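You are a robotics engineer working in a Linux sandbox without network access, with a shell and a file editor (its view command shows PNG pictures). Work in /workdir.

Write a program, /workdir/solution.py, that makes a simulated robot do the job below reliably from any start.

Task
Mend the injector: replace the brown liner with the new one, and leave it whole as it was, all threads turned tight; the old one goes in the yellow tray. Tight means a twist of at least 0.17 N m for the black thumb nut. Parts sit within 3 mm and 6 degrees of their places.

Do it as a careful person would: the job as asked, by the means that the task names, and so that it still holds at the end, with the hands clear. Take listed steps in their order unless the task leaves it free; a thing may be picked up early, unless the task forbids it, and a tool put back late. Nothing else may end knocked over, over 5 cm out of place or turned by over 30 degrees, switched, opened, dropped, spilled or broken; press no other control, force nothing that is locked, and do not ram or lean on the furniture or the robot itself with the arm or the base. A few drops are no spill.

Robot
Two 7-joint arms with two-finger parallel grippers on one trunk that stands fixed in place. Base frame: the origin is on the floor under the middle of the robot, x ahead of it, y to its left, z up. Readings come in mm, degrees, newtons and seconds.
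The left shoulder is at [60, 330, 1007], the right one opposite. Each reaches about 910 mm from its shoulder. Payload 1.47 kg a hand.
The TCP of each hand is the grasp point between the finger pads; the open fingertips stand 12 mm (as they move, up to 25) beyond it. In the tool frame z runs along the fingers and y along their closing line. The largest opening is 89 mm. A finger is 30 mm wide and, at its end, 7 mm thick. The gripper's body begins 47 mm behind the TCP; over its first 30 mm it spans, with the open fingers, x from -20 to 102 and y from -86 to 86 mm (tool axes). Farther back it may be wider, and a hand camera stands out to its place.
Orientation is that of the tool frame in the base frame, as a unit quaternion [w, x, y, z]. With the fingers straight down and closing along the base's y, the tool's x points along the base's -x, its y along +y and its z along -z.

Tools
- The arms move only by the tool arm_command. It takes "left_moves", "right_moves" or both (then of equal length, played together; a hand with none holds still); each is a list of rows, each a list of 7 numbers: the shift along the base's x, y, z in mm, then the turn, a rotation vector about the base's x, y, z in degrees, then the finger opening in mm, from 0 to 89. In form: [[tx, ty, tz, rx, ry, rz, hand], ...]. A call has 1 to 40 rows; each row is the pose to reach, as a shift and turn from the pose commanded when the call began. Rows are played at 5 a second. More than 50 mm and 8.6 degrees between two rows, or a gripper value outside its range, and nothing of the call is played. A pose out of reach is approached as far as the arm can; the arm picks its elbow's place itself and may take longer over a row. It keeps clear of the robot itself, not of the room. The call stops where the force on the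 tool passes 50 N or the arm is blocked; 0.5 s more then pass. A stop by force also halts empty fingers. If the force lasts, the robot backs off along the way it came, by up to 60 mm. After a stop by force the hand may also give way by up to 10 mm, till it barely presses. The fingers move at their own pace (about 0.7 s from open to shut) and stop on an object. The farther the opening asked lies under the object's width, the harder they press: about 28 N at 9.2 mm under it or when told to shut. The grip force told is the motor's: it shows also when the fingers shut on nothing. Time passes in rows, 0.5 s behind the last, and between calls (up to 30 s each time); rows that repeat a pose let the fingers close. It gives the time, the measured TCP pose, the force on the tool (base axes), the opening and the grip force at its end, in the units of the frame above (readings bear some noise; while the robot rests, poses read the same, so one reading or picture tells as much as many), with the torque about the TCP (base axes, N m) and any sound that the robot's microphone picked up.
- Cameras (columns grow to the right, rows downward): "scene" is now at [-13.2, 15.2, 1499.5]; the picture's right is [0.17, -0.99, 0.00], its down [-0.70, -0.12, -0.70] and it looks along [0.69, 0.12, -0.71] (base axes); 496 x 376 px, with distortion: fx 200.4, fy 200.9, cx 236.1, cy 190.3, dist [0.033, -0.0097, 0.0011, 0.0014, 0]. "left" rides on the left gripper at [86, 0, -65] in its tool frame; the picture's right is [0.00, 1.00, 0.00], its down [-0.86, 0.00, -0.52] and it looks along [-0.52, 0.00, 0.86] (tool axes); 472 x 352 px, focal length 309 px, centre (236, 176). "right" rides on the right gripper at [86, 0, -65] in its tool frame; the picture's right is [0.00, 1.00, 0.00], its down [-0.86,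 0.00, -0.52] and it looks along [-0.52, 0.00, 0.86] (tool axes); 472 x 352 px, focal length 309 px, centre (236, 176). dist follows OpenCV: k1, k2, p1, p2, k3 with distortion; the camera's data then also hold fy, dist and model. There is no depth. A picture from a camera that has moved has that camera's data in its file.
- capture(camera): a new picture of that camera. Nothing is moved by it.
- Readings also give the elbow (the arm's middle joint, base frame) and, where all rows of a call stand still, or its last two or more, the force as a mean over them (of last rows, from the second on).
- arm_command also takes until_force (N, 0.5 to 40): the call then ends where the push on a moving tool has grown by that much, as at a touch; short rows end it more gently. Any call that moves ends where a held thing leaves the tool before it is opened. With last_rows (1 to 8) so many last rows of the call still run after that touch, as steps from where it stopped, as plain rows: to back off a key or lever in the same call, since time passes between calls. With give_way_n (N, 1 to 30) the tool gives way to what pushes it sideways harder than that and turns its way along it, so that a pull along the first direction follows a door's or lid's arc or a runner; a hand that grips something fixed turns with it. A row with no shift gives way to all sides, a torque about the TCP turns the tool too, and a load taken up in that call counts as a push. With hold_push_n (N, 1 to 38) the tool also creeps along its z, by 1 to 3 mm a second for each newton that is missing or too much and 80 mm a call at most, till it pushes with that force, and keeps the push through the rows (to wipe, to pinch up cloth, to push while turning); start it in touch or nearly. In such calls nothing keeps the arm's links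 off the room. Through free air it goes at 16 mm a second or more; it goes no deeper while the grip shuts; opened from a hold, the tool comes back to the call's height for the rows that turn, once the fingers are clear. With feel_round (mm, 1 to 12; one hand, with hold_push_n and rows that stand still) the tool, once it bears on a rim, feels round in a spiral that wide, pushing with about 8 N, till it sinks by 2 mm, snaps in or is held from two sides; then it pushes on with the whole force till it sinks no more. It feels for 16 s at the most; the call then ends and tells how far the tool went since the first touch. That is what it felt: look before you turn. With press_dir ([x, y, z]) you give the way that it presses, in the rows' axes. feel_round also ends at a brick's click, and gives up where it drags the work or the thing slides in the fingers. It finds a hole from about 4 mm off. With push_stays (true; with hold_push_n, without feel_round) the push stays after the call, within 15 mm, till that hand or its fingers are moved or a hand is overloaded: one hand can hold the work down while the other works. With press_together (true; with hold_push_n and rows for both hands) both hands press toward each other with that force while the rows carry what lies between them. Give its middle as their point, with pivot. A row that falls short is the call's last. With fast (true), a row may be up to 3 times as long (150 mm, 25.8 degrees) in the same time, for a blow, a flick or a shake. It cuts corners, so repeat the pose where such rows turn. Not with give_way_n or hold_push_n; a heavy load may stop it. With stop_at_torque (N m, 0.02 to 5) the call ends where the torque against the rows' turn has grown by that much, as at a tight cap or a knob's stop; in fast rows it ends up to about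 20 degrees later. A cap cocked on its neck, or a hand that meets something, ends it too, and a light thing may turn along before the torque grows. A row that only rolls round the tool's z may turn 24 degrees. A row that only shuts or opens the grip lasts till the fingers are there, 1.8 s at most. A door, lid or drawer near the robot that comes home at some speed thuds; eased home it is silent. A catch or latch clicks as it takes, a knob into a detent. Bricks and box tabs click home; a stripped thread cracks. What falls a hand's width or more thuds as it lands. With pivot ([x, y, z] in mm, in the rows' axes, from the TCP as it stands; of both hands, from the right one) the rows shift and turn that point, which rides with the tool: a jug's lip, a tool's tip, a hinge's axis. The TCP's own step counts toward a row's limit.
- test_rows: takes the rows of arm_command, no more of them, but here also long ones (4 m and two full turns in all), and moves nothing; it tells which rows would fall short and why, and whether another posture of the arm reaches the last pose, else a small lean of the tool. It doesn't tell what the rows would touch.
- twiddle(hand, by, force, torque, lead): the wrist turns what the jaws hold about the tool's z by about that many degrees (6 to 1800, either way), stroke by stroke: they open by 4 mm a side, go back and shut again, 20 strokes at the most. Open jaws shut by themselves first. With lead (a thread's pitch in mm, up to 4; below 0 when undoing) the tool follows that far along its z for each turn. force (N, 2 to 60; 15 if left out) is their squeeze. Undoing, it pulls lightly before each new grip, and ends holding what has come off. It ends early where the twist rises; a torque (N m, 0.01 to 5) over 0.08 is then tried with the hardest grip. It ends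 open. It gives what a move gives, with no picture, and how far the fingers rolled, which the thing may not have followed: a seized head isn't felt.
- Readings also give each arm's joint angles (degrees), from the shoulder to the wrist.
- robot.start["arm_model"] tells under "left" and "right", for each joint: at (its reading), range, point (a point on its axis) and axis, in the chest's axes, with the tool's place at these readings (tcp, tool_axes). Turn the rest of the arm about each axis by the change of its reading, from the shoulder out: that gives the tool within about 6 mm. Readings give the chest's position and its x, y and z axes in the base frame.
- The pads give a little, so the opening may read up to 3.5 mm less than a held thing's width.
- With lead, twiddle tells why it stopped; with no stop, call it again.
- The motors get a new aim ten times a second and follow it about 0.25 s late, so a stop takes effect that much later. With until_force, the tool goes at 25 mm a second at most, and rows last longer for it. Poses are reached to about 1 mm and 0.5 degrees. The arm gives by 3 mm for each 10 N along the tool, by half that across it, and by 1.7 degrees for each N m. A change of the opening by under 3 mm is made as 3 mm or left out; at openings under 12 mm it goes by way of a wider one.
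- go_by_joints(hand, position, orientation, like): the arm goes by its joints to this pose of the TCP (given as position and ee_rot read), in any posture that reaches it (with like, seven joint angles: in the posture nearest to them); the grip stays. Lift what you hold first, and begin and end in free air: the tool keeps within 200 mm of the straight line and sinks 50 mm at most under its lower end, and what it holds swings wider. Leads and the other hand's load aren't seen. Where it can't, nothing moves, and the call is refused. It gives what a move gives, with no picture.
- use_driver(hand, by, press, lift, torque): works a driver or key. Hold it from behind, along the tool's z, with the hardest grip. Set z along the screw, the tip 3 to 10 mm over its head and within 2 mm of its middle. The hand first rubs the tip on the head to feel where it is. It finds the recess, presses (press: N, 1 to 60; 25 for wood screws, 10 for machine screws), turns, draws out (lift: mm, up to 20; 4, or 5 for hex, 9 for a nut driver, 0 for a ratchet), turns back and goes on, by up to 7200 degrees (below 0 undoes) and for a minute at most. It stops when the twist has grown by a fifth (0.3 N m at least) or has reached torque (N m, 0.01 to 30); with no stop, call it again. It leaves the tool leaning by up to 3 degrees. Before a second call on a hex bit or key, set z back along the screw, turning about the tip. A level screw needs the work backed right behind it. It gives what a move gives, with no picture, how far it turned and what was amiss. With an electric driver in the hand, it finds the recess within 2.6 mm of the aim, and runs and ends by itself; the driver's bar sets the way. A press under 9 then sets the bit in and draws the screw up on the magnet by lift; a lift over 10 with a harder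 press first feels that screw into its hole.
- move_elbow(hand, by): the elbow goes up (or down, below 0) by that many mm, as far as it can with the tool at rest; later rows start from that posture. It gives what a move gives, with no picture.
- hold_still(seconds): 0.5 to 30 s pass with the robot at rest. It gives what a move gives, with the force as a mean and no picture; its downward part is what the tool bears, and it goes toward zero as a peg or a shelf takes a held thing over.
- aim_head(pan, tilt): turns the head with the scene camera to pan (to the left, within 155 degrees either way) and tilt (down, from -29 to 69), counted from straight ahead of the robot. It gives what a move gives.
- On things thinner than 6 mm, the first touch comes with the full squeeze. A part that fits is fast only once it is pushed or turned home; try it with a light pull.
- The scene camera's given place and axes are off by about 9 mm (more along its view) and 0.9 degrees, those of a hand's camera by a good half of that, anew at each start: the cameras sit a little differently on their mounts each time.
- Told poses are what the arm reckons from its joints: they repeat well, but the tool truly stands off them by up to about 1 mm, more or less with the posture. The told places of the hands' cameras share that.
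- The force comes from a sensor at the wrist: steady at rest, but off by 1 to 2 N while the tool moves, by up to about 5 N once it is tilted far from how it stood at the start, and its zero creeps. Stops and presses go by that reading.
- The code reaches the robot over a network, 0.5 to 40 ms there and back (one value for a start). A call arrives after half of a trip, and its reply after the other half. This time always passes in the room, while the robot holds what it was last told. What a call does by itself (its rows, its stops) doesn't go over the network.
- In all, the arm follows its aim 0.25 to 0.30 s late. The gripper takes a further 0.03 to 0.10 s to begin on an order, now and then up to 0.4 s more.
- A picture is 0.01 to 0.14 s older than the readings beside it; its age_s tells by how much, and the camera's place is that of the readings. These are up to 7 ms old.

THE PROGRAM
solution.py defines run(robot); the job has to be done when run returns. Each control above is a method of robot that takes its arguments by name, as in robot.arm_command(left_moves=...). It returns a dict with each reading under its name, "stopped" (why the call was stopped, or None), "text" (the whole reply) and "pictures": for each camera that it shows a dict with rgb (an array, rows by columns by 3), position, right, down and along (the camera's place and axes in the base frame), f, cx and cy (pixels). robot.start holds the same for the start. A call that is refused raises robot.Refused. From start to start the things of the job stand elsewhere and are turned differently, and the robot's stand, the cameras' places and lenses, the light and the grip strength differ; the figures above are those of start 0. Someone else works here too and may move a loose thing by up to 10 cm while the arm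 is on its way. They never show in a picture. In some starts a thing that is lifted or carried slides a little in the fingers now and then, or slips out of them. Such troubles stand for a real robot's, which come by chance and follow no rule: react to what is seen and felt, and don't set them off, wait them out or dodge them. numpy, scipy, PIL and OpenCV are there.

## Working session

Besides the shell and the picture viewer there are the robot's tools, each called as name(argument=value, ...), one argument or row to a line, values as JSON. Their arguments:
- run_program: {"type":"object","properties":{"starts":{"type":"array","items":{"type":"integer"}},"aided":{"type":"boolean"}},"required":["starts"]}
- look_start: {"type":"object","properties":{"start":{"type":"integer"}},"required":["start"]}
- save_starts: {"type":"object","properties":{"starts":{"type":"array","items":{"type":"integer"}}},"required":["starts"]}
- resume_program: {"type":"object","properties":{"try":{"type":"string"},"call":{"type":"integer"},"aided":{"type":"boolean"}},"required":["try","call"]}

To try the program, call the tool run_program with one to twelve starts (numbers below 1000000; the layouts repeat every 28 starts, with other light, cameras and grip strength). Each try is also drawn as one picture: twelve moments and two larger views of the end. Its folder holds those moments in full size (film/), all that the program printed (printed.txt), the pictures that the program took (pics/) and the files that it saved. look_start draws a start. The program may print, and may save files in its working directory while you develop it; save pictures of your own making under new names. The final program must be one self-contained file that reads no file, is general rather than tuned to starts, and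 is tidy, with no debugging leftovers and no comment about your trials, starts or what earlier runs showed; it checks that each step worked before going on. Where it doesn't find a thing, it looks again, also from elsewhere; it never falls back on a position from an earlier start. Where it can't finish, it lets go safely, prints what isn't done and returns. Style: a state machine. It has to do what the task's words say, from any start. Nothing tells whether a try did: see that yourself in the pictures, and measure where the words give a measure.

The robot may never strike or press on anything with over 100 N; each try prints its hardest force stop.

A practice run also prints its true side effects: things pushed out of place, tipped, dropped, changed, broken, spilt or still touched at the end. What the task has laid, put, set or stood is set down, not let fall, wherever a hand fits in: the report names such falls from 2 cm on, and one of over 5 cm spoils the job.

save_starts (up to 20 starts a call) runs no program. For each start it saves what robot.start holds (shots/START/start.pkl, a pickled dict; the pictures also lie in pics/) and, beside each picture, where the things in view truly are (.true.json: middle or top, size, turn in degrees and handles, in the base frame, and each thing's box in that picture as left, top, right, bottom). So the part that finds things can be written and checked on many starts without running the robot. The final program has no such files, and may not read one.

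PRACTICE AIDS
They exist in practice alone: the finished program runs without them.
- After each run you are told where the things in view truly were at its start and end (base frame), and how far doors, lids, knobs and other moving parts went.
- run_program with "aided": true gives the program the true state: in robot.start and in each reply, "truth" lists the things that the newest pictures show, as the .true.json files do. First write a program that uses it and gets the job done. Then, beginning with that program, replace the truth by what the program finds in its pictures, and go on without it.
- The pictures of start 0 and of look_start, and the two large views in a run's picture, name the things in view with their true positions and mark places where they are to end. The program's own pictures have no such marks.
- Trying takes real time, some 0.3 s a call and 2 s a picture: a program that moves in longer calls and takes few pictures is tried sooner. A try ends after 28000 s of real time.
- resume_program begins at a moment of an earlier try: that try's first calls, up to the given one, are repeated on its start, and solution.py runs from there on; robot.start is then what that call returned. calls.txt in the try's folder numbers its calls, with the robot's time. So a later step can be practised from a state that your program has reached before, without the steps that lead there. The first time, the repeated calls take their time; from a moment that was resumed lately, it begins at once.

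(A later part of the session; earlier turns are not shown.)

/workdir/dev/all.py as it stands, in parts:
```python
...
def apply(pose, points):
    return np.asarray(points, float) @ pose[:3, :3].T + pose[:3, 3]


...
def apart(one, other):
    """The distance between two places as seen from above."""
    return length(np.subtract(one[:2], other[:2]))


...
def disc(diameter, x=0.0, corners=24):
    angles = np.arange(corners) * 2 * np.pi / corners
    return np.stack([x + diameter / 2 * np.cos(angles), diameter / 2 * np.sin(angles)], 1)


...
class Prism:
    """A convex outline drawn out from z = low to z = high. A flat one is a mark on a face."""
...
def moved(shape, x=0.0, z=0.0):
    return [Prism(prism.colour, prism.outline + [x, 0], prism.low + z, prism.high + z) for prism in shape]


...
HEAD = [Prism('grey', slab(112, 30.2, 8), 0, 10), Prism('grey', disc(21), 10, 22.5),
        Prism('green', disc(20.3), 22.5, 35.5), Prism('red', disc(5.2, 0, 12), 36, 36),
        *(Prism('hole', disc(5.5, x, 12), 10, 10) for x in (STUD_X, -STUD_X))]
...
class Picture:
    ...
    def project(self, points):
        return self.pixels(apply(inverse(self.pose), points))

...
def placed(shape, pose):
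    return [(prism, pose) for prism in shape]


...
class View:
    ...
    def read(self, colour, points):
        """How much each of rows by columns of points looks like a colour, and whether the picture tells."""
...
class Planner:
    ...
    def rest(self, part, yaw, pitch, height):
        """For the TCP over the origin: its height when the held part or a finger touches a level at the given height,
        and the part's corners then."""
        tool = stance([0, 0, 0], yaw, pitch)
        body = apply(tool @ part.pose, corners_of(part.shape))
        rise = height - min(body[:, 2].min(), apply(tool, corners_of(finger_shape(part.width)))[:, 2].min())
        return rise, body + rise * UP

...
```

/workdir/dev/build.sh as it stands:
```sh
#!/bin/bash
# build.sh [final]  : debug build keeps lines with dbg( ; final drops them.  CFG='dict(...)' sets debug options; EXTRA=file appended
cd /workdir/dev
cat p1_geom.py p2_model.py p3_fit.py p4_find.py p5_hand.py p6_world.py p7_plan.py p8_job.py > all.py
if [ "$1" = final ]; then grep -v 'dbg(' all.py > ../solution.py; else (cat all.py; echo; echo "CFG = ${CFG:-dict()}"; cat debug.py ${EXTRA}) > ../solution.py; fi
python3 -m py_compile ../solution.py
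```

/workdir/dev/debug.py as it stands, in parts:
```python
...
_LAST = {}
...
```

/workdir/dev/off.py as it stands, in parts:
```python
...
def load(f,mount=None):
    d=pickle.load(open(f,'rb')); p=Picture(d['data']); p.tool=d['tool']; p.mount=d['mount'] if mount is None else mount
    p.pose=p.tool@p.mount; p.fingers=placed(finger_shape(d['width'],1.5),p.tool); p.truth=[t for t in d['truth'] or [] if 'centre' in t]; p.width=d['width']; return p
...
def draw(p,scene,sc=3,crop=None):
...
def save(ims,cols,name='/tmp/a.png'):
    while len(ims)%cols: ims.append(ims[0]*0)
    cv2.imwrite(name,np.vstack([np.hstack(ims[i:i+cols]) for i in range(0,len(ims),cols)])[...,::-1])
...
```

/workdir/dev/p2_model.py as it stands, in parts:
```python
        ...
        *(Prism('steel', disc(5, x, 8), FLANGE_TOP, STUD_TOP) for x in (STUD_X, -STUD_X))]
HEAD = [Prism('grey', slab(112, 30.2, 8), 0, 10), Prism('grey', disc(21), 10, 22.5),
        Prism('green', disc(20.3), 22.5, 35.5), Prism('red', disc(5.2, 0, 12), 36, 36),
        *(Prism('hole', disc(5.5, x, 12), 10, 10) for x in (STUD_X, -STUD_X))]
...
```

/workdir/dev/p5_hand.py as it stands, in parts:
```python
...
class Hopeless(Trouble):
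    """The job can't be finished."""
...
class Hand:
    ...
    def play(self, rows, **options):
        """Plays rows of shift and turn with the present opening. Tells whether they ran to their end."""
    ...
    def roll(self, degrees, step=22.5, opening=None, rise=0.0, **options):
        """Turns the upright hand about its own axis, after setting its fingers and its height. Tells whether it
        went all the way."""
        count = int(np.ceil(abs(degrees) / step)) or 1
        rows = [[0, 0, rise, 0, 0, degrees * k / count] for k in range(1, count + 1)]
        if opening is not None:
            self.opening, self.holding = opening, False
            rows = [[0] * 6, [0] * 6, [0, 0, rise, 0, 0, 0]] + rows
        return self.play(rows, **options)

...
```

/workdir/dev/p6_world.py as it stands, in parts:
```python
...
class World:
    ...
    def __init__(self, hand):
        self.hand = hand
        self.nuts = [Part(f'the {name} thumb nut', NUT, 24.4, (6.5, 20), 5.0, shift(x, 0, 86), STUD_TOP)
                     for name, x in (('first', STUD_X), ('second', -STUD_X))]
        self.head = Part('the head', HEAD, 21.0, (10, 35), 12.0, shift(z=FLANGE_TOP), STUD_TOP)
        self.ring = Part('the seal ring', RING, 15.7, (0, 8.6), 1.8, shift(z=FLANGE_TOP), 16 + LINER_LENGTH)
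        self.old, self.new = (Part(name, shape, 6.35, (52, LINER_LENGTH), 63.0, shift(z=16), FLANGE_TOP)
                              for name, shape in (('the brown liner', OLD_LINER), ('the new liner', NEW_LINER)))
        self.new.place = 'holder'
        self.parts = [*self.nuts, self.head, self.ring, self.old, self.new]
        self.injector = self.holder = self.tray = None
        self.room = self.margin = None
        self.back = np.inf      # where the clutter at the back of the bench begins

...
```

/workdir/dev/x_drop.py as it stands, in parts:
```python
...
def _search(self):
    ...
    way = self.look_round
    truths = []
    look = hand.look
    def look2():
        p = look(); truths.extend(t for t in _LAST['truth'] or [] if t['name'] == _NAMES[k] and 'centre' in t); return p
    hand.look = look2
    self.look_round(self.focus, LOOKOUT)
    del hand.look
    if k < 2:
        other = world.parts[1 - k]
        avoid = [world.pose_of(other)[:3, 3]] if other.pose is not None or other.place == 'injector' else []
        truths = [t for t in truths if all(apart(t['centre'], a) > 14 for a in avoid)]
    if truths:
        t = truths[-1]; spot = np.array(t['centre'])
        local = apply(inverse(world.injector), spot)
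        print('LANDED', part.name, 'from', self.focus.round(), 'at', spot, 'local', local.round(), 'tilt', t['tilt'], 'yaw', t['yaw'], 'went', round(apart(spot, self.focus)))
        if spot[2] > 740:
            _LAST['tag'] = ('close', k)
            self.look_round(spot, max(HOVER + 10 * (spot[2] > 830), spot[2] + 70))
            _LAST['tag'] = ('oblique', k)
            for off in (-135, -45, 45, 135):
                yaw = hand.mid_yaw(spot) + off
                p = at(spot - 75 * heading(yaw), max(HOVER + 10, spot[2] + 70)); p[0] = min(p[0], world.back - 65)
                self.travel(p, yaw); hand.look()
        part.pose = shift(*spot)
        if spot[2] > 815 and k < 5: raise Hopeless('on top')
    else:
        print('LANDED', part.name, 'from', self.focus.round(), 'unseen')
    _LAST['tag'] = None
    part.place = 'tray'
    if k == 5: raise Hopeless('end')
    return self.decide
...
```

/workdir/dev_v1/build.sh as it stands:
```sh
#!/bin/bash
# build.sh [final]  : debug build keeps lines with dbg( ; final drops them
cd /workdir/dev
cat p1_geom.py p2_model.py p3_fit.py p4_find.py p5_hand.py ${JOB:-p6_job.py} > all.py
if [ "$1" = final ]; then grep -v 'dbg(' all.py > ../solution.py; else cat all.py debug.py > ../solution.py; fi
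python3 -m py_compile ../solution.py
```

run_program(
  starts=[0,3,7,9,12,16,23,26],
  aided=true,
)

```text
start 0: the program ran to its end; ended at 305 s after 170 calls; force stops 0; side effects: split nut1 on the floor; picture: runs/015_start0/film.png
truly, at the start (base frame, mm): injector body middle [670.0, 250.0, 799.0], turned -100.0 degrees; new liner middle [742.0, 424.0, 793.0], turned -76.0 degrees; injector head middle [670.0, 250.0, 844.0], turned -100.0 degrees; black thumb nut middle [678.0, 294.0, 846.0], turned -100.0 degrees; black thumb nut middle [662.0, 206.0, 846.0], turned -100.0 degrees; split scrap top [714.0, 18.0, 754.0], turned -89.0 degrees; yellow tray middle [714.0, 18.0, 762.0], turned -89.0 degrees; liner holder middle [742.0, 424.0, 767.0], turned -76.0 degrees
truly, at the end (base frame, mm): injector body middle [670.0, 251.0, 799.0], turned -100.0 degrees; injector head middle [670.0, 251.0, 844.0], turned -100.0 degrees; black thumb nut middle [649.0, 378.0, 760.0], turned -103.0 degrees; split scrap top [714.0, 18.0, 754.0], turned -89.0 degrees
[57] park: it slipped out of the fingers
[69] LANDED the first thumb nut from [650. 380. 842.] at [649. 378. 760.] local [122.  43.  10.] tilt 0 yaw -103.0 went 2
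[122] park: it slipped out of the fingers
[133] LANDED the second thumb nut from [654. 310. 904.] at [-312.  -88.   13.] local [-503.  909. -737.] tilt 90 yaw -145.0 went 1045
[139] take: the fingers shut to 22.8 mm instead of 21.0
[151] LANDED the head from [670. 251. 863.] at [670. 251. 844.] local [ 0. -0. 94.] tilt 0 yaw -100.0 went 0
[167] search: on top
[170] Not done: the first thumb nut is not in its place; the second thumb nut is not in its place; the head is not in its place; the brown liner is not in its place; the new liner is not in its place; the first thumb nut has not been tightened; the second thumb nut has not been tightened.
real time 180 s

start 3: the program ran to its end; ended at 308 s after 174 calls; force stops 0; side effects: none; picture: runs/015_start3/film.png
truly, at the start (base frame, mm): injector body middle [567.0, 80.0, 799.0], turned -83.0 degrees; new liner middle [683.0, 311.0, 793.0], turned -95.0 degrees; injector head middle [567.0, 80.0, 844.0], turned -83.0 degrees; black thumb nut middle [561.0, 125.0, 846.0], turned -83.0 degrees; black thumb nut middle [572.0, 36.0, 846.0], turned -83.0 degrees; split scrap top [643.0, -135.0, 754.0], turned -94.0 degrees; liner holder middle [683.0, 311.0, 767.0], turned -95.0 degrees; yellow tray middle [643.0, -135.0, 762.0], turned -94.0 degrees
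truly, at the end (base frame, mm): injector body middle [567.0, 81.0, 799.0], turned -83.0 degrees; injector head middle [566.0, 81.0, 844.0], turned -83.0 degrees; black thumb nut middle [599.0, 207.0, 760.0], turned -161.0 degrees; black thumb nut middle [602.0, 210.0, 780.0], turned 100.0 degrees; split scrap top [643.0, -135.0, 754.0], turned -94.0 degrees; liner holder middle [683.0, 311.0, 767.0], turned -95.0 degrees
[56] park: it slipped out of the fingers
[67] LANDED the first thumb nut from [600. 210. 904.] at [599. 207. 760.] local [122. -48.  10.] tilt 0 yaw -161.0 went 3
[124] park: it slipped out of the fingers
[136] LANDED the second thumb nut from [600. 210. 875.] unseen
[142] take: the fingers shut to 22.9 mm instead of 21.0
[154] LANDED the head from [566.  80. 863.] at [566.  81. 844.] local [ 0.  0. 94.] tilt 0 yaw -83.0 went 1
[171] search: on top
[174] Not done: the first thumb nut is not in its place; the second thumb nut is not in its place; the head is not in its place; the brown liner is not in its place; the new liner is not in its place; the first thumb nut has not been tightened; the second thumb nut has not been tightened.
real time 181 s

start 7: the program ran to its end; ended at 150 s after 85 calls; force stops 0; side effects: none; picture: runs/015_start7/film.png
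truly, at the start (base frame, mm): injector body middle [573.0, 80.0, 799.0], turned -35.0 degrees; new liner middle [618.0, 262.0, 793.0], turned -97.0 degrees; injector head middle [573.0, 80.0, 844.0], turned -35.0 degrees; black thumb nut middle [536.0, 106.0, 846.0], turned -35.0 degrees; black thumb nut middle [610.0, 54.0, 846.0], turned -35.0 degrees; split scrap top [640.0, -175.0, 754.0], turned -77.0 degrees; liner holder middle [618.0, 262.0, 767.0], turned -97.0 degrees
truly, at the end (base frame, mm): injector body middle [573.0, 80.0, 799.0], turned -35.0 degrees; new liner middle [618.0, 262.0, 793.0], turned -97.0 degrees; injector head middle [573.0, 80.0, 844.0], turned -35.0 degrees; black thumb nut middle [536.0, 106.0, 851.0], turned -30.0 degrees; black thumb nut middle [610.0, 54.0, 846.0], turned -35.0 degrees; split scrap top [640.0, -175.0, 754.0], turned -77.0 degrees; liner holder middle [618.0, 262.0, 767.0], turned -97.0 degrees
[55] park: it slipped out of the fingers
[65] LANDED the first thumb nut from [537. 105. 904.] at [536. 106. 851.] local [ 46.  -0. 101.] tilt 0 yaw -30.0 went 2
[82] search: on top
[85] Not done: the first thumb nut is not in its place; the brown liner is not in its place; the new liner is not in its place; the first thumb nut has not been tightened; the second thumb nut has not been tightened.
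real time 92 s

start 9: the program ran to its end; ended at 359 s after 214 calls; force stops 0; side effects: none; picture: runs/015_start9/film.png
truly, at the start (base frame, mm): injector body middle [576.0, 119.0, 799.0], turned -69.0 degrees; new liner middle [670.0, 362.0, 793.0], turned -82.0 degrees; injector head middle [576.0, 119.0, 844.0], turned -69.0 degrees; black thumb nut middle [560.0, 161.0, 846.0], turned -69.0 degrees; black thumb nut middle [592.0, 77.0, 846.0], turned -69.0 degrees; split scrap top [626.0, -100.0, 754.0], turned -82.0 degrees; yellow tray middle [626.0, -100.0, 762.0], turned -82.0 degrees; liner holder middle [670.0, 362.0, 767.0], turned -82.0 degrees
truly, at the end (base frame, mm): injector body middle [575.0, 120.0, 799.0], turned -69.0 degrees; injector head middle [576.0, 120.0, 844.0], turned -69.0 degrees; black thumb nut middle [635.0, 187.0, 760.0], turned -75.0 degrees; black thumb nut middle [612.0, 95.0, 772.0], turned -49.0 degrees; split scrap top [626.0, -100.0, 754.0], turned -82.0 degrees; liner holder middle [670.0, 362.0, 767.0], turned -82.0 degrees
[24] survey: the views of the injector don't agree
[86] park: it slipped out of the fingers
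[97] LANDED the first thumb nut from [654. 197. 905.] at [635. 187. 760.] local [ 42. -80.  10.] tilt 180 yaw -75.0 went 22
[147] park: it slipped out of the fingers
[158] LANDED the second thumb nut from [612. 116. 904.] at [612.  95. 772.] local [-36. -25.  22.] tilt 180 yaw -49.0 went 21
[183] take: the fingers shut to 22.8 mm instead of 21.0
[195] LANDED the head from [576. 120. 863.] at [576. 120. 844.] local [-1. -1. 94.] tilt 0 yaw -69.0 went 0
[211] search: on top
[214] Not done: the first thumb nut is not in its place; the second thumb nut is not in its place; the head is not in its place; the brown liner is not in its place; the new liner is not in its place; the first thumb nut has not been tightened; the second thumb nut has not been tightened.
real time 199 s

start 12: the program ran to its end; ended at 337 s after 187 calls; force stops 0; side effects: none; picture: runs/015_start12/film.png
truly, at the start (base frame, mm): injector body middle [516.0, 68.0, 799.0], turned -109.0 degrees; new liner middle [581.0, 250.0, 793.0], turned -89.0 degrees; injector head middle [516.0, 68.0, 844.0], turned -109.0 degrees; black thumb nut middle [531.0, 110.0, 846.0], turned -109.0 degrees; black thumb nut middle [501.0, 25.0, 846.0], turned -109.0 degrees; split scrap top [536.0, -201.0, 754.0], turned -99.0 degrees; yellow tray middle [536.0, -201.0, 762.0], turned -99.0 degrees; liner holder middle [581.0, 250.0, 767.0], turned -89.0 degrees; headspace cap middle [805.0, -210.0, 821.0], turned -90.0 degrees; vial cap middle [804.0, -93.0, 782.0], turned -90.0 degrees; vial cap middle [804.0, -151.0, 782.0], turned -90.0 degrees; vial cap middle [804.0, -50.0, 782.0], turned -90.0 degrees
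truly, at the end (base frame, mm): injector body middle [516.0, 67.0, 799.0], turned -109.0 degrees; new liner middle [581.0, 250.0, 793.0], turned -89.0 degrees; injector head middle [516.0, 67.0, 844.0], turned -109.0 degrees; black thumb nut middle [626.0, 6.0, 760.0], turned 15.0 degrees; black thumb nut middle [728.0, 174.0, 762.0], turned -129.0 degrees; split scrap top [536.0, -201.0, 754.0], turned -99.0 degrees; liner holder middle [581.0, 250.0, 767.0], turned -89.0 degrees
[60] park: it slipped out of the fingers
[71] LANDED the first thumb nut from [585.  50. 904.] at [573.  60. 772.] local [ 12. -56.  22.] tilt 0 yaw 84.0 went 16
[121] park: it slipped out of the fingers
[132] LANDED the second thumb nut from [598.  21. 905.] at [728. 174. 762.] local [ 171. -165.   12.] tilt 90 yaw -129.0 went 201
[156] take: the fingers shut to 22.8 mm instead of 21.0
[168] LANDED the head from [516.  67. 863.] at [516.  67. 844.] local [-0.  0. 94.] tilt 0 yaw -109.0 went 0
[184] search: on top
[187] Not done: the first thumb nut is not in its place; the second thumb nut is not in its place; the head is not in its place; the brown liner is not in its place; the new liner is not in its place; the first thumb nut has not been tightened; the second thumb nut has not been tightened.
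real time 198 s

start 16: the program ran to its end; ended at 328 s after 187 calls; force stops 0; side effects: none; picture: runs/015_start16/film.png
truly, at the start (base frame, mm): injector body middle [599.0, 65.0, 799.0], turned -127.0 degrees; new liner middle [684.0, 251.0, 793.0], turned -107.0 degrees; injector head middle [599.0, 65.0, 844.0], turned -127.0 degrees; black thumb nut middle [626.0, 101.0, 846.0], turned -127.0 degrees; black thumb nut middle [572.0, 29.0, 846.0], turned -127.0 degrees; split scrap top [625.0, -183.0, 754.0], turned -82.0 degrees; yellow tray middle [625.0, -183.0, 762.0], turned -82.0 degrees; liner holder middle [684.0, 251.0, 767.0], turned -107.0 degrees
truly, at the end (base frame, mm): injector body middle [599.0, 65.0, 799.0], turned -127.0 degrees; injector head middle [600.0, 65.0, 844.0], turned -127.0 degrees; black thumb nut middle [671.0, 134.0, 760.0], turned -179.0 degrees; black thumb nut middle [810.0, 247.0, 760.0], turned 93.0 degrees; split scrap top [625.0, -183.0, 754.0], turned -82.0 degrees; liner holder middle [684.0, 251.0, 767.0], turned -107.0 degrees
[57] park: it slipped out of the fingers
[68] LANDED the first thumb nut from [682. 142. 904.] at [672. 135. 760.] local [100. -17.  10.] tilt 0 yaw -179.0 went 12
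[119] park: it slipped out of the fingers
[131] LANDED the second thumb nut from [689. 150. 889.] at [810. 247. 760.] local [272. -59.  10.] tilt 180 yaw 93.0 went 155
[156] take: the fingers shut to 22.9 mm instead of 21.0
[168] LANDED the head from [600.  65. 863.] at [600.  65. 844.] local [ 0. -1. 94.] tilt 0 yaw -127.0 went 0
[184] search: on top
[187] Not done: the first thumb nut is not in its place; the second thumb nut is not in its place; the head is not in its place; the brown liner is not in its place; the new liner is not in its place; the first thumb nut has not been tightened; the second thumb nut has not been tightened.
real time 190 s

start 23: the program ran to its end; ended at 297 s after 157 calls; force stops 0; side effects: none; picture: runs/015_start23/film.png
truly, at the start (base frame, mm): injector body middle [673.0, 123.0, 799.0], turned -123.0 degrees; new liner middle [714.0, 364.0, 793.0], turned -122.0 degrees; injector head middle [673.0, 123.0, 844.0], turned -123.0 degrees; black thumb nut middle [698.0, 161.0, 846.0], turned -123.0 degrees; black thumb nut middle [648.0, 86.0, 846.0], turned -123.0 degrees; split scrap top [740.0, -98.0, 754.0], turned -99.0 degrees
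truly, at the end (base frame, mm): injector body middle [673.0, 124.0, 799.0], turned -123.0 degrees; injector head middle [673.0, 124.0, 844.0], turned -123.0 degrees; black thumb nut middle [757.0, 242.0, 760.0], turned 66.0 degrees; black thumb nut middle [648.0, 86.0, 851.0], turned 153.0 degrees; split scrap top [740.0, -98.0, 754.0], turned -99.0 degrees; liner holder middle [714.0, 364.0, 767.0], turned -122.0 degrees
[60] park: it slipped out of the fingers
[72] LANDED the first thumb nut from [700. 251. 851.] at [757. 242. 760.] local [145.  -5.  10.] tilt 180 yaw 66.0 went 58
[126] park: it slipped out of the fingers
[137] LANDED the second thumb nut from [680. 184. 906.] at [648.  86. 851.] local [-46.   1. 101.] tilt 0 yaw 153.0 went 103
[154] search: on top
[157] Not done: the first thumb nut is not in its place; the second thumb nut is not in its place; the brown liner is not in its place; the new liner is not in its place; the first thumb nut has not been tightened; the second thumb nut has not been tightened.
real time 178 s

start 26: the program ran to its end; ended at 328 s after 184 calls; force stops 0; side effects: none; picture: runs/015_start26/film.png
truly, at the start (base frame, mm): injector body middle [636.0, 210.0, 799.0], turned -47.0 degrees; new liner middle [627.0, 372.0, 793.0], turned -99.0 degrees; injector head middle [636.0, 210.0, 844.0], turned -47.0 degrees; black thumb nut middle [606.0, 243.0, 846.0], turned -47.0 degrees; black thumb nut middle [666.0, 177.0, 846.0], turned -47.0 degrees; split scrap top [577.0, -82.0, 754.0], turned -93.0 degrees; yellow tray middle [577.0, -82.0, 762.0], turned -93.0 degrees; liner holder middle [627.0, 372.0, 767.0], turned -99.0 degrees
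truly, at the end (base frame, mm): injector body middle [637.0, 209.0, 799.0], turned -47.0 degrees; new liner middle [627.0, 372.0, 793.0], turned -99.0 degrees; injector head middle [637.0, 210.0, 844.0], turned -47.0 degrees; black thumb nut middle [587.0, 207.0, 772.0], turned -9.0 degrees; black thumb nut middle [580.0, 120.0, 760.0], turned 63.0 degrees; split scrap top [577.0, -82.0, 754.0], turned -93.0 degrees; liner holder middle [627.0, 372.0, 767.0], turned -99.0 degrees
[56] park: it slipped out of the fingers
[67] LANDED the first thumb nut from [590. 205. 904.] at [587. 207. 772.] local [32. 38. 22.] tilt 180 yaw -9.0 went 3
[119] park: it slipped out of the fingers
[130] LANDED the second thumb nut from [600. 147. 904.] at [580. 120. 760.] local [-27. 102.  10.] tilt 180 yaw 63.0 went 33
[153] take: the fingers shut to 22.9 mm instead of 21.0
[165] LANDED the head from [638. 209. 863.] at [637. 210. 844.] local [ 0. -1. 94.] tilt 0 yaw -47.0 went 1
[181] search: on top
[184] Not done: the first thumb nut is not in its place; the second thumb nut is not in its place; the head is not in its place; the brown liner is not in its place; the new liner is not in its place; the first thumb nut has not been tightened; the second thumb nut has not been tightened.
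real time 194 s
```

```bash
cd /workdir; grep -h "calibration\|slab\|injector \[6\|^.*injector .* tray" runs/015_start*/log.txt | grep -v "the injector" | cut -c1-200; python3 - <<'E'
exec(open('dev/off.py').read())
ims=[]
for run in ['015_start0','015_start9']:
    fs=sorted(glob.glob(f'runs/{run}/v*.pkl'))
    p=load(fs[-2]); d=pickle.load(open(fs[-2],'rb'))
    inj=d['known']['injector']; c=p.project(apply(inj,[0,0,98])).astype(int)
    cr=(c[0]-32,c[1]-32,c[0]+32,c[1]+32)
    ims+= [draw(p,[],9,cr),draw(p,placed(moved(HEAD,0,76),inj),9,cr)]
save(ims,2)
E
```

```text
[8 13s v2] slab 0.61
[24 27s v10] calibration [-1.6  2.5 12.  -0.6 -0.3 -0.  -2.1  1.5  3.8] [91.4 94.8 94.2 92.2 89.  92.9 91.4 93.1 88.7 90.2 91. ]
[24 27s v10] injector [670.1 250.3 750. ] 79.8 tray 0.81 [716.  16. 750.] holder 0.74 [742. 424. 750.]
[8 10s v2] slab 0.77
[24 23s v10] calibration [-0.6 -3.3 -8.5  0.1 -0.3  0.8 -0.4 -0.2 -1.4] [93.8 92.7 94.4 90.2 90.3 87.5 87.6 94.  89.9 93.4 60.9]
[24 23s v10] injector [516.   67.6 750. ] 70.61 tray 0.8 [ 536. -206.  750.] holder 0.87 [582. 250. 750.]
[8 9s v2] slab 0.76
[24 22s v10] calibration [-1.   3.3 -1.7  0.  -0.1  0.2  1.6 -0.1  1.1] [100.   98.4  94.6  88.2  91.8  90.1  93.   93.6  85.5  94.2  91.6]
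[24 22s v10] injector [599.1  65.2 750. ] 53.1 tray 0.8 [ 626. -188.  750.] holder 0.85 [684. 250. 750.]
[8 10s v2] slab 0.74
[24 23s v10] calibration [-6.3 -0.6 -2.7 -1.2  0.3  0.6  0.1 -1.2  0.8] [98.2 96.4 98.1 93.2 91.1 89.3 92.7 92.8 87.9 89.8 86.9]
[24 23s v10] injector [673.  123.5 750. ] 56.77 tray 0.79 [ 742. -100.  750.] holder 0.82 [716. 366. 750.]
[8 10s v2] slab 0.63
[24 23s v10] calibration [ -1.4  -1.6 -12.1   0.3  -0.4   0.6   0.9   1.5   0.6] [91.3 96.6 95.5 94.5 95.2 94.5 94.3 87.6 92.4 86.3 86.5]
[24 23s v10] injector [636.3 209.7 750. ] 132.63 tray 0.83 [578. -86. 750.] holder 0.8 [626. 372. 750.]
[8 10s v2] slab 0.74
[24 23s v10] calibration [ 5.3 -2.2 -2.  -0.4 -0.2 -0.6  0.2  0.2  0.7] [61.4 92.1 89.4 89.3 93.6 89.8 95.8 89.  88.8 84.6 89.3]
[24 23s v10] injector [565.8  80.2 750. ] 96.68 tray 0.82 [ 642. -138.  750.] holder 0.68 [684. 312. 750.]
[8 10s v2] slab 0.81
[24 23s v10] calibration [-3.   0.4  0.3 -0.3  0.2  0.  -0.4  0.7  0.7] [99.1 97.7 97.2 94.8 90.6 92.3 94.6 87.8 87.6 82.5 86.1]
[24 23s v10] injector [573.9  79.2 750. ] 144.69 tray 0.8 [ 642. -182.  750.] holder 0.84 [620. 262. 750.]
[8 9s v2] slab 0.73
[24 22s v10] calibration [-3.3  4.1 -2.3 -0.2 -0.3  0.1 -1.9  0.8  2.7] [94.3 91.9 76.3 94.1 94.9 93.8 94.4 87.1 90.8 89.4 36.8]
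[34 36s v13] slab 0.76
[50 49s v21] calibration [-3.   3.7 -2.2 -0.2 -0.4  0.2 -2.   0.9  2.7] [92.1 89.9 84.2 87.2 91.3 87.9 85.1 80.5 84.8 90.9 64.6]
[50 49s v21] injector [575.8 119.8 750. ] 110.7 tray 0.8 [ 626. -102.  750.] holder 0.58 [670. 364. 750.]
```

View /tmp/a.png

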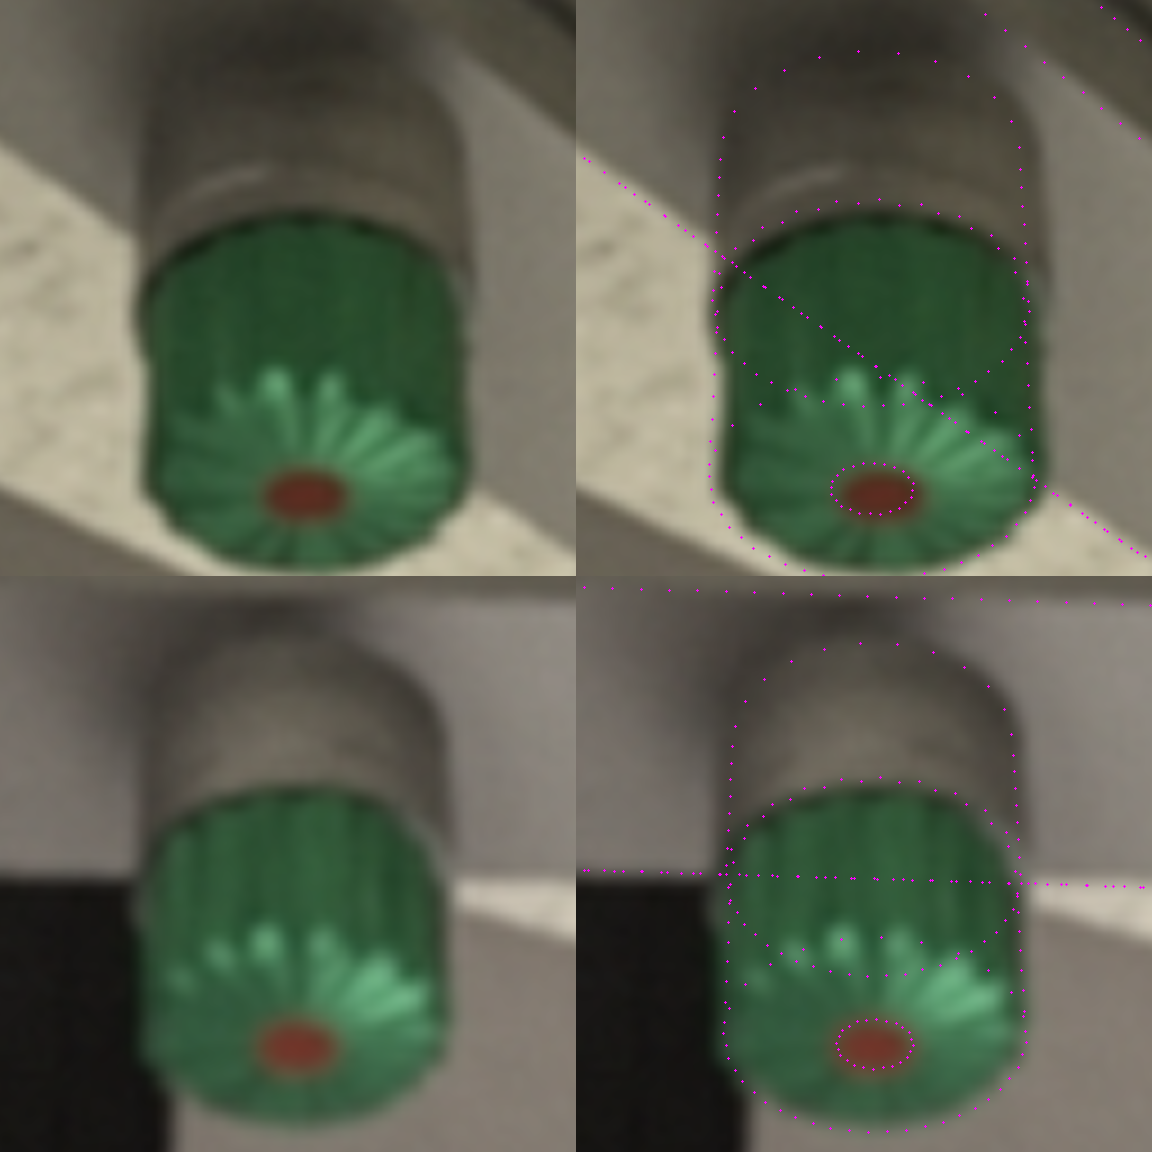

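```bash
cd /workdir/dev; python3 - <<'E'
def sub(f,a,b):
    s=open(f).read(); assert a in s,(f,a); open(f,'w').write(s.replace(a,b))
sub('p2_model.py',"Prism('grey', disc(21), 10, 22.5),","Prism('grey', disc(23), 10, 23),")
sub('p2_model.py',"disc(20.3), 22.5, 35.5)","disc(20.3), 23, 35.5)")
sub('p6_world.py',"HEAD, 21.0, (10, 35)","HEAD, 23.0, (10, 35)")
sub('p5_hand.py','''            rows = [[0] * 6, [0] * 6, [0, 0, rise, 0, 0, 0]] + rows
        return self.play(rows, **options)''','''            return self.play([[0] * 6, [0] * 6, [0, 0, rise, 0, 0, 0]] + rows, **options)
        return self.play(rows + rows[-1:] * 2, **options)''')
sub('p5_hand.py','''after setting its fingers and its height. Tells whether it
        went all the way."""''','''after setting its fingers and its height or else coming to
        rest. Tells whether it went all the way."""''')
sub('x_drop.py',"""        if spot[2] > 815 and k < 5: raise Hopeless('on top')""","""        if spot[2] > 800 and k < 5:
            if apart(spot, world.injector[:3, 3]) > 2 or t['tilt'] > 3: raise Hopeless('on top')
            part.place = 'injector'; _LAST['wanted'].append((k, 'discard' if k == 4 else 'park')); _LAST['tag'] = None
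            return self.decide""")
sub('x_drop.py',"    if k < 2:\n","    if k < 2 and False:\n")
E
CFG="dict(drops=[(2,'park'),(3,'park'),(4,'discard'),(5,'fit')], rows=(4,18))" EXTRA=x_drop.py ./build.sh
```

```text
(no output)
```

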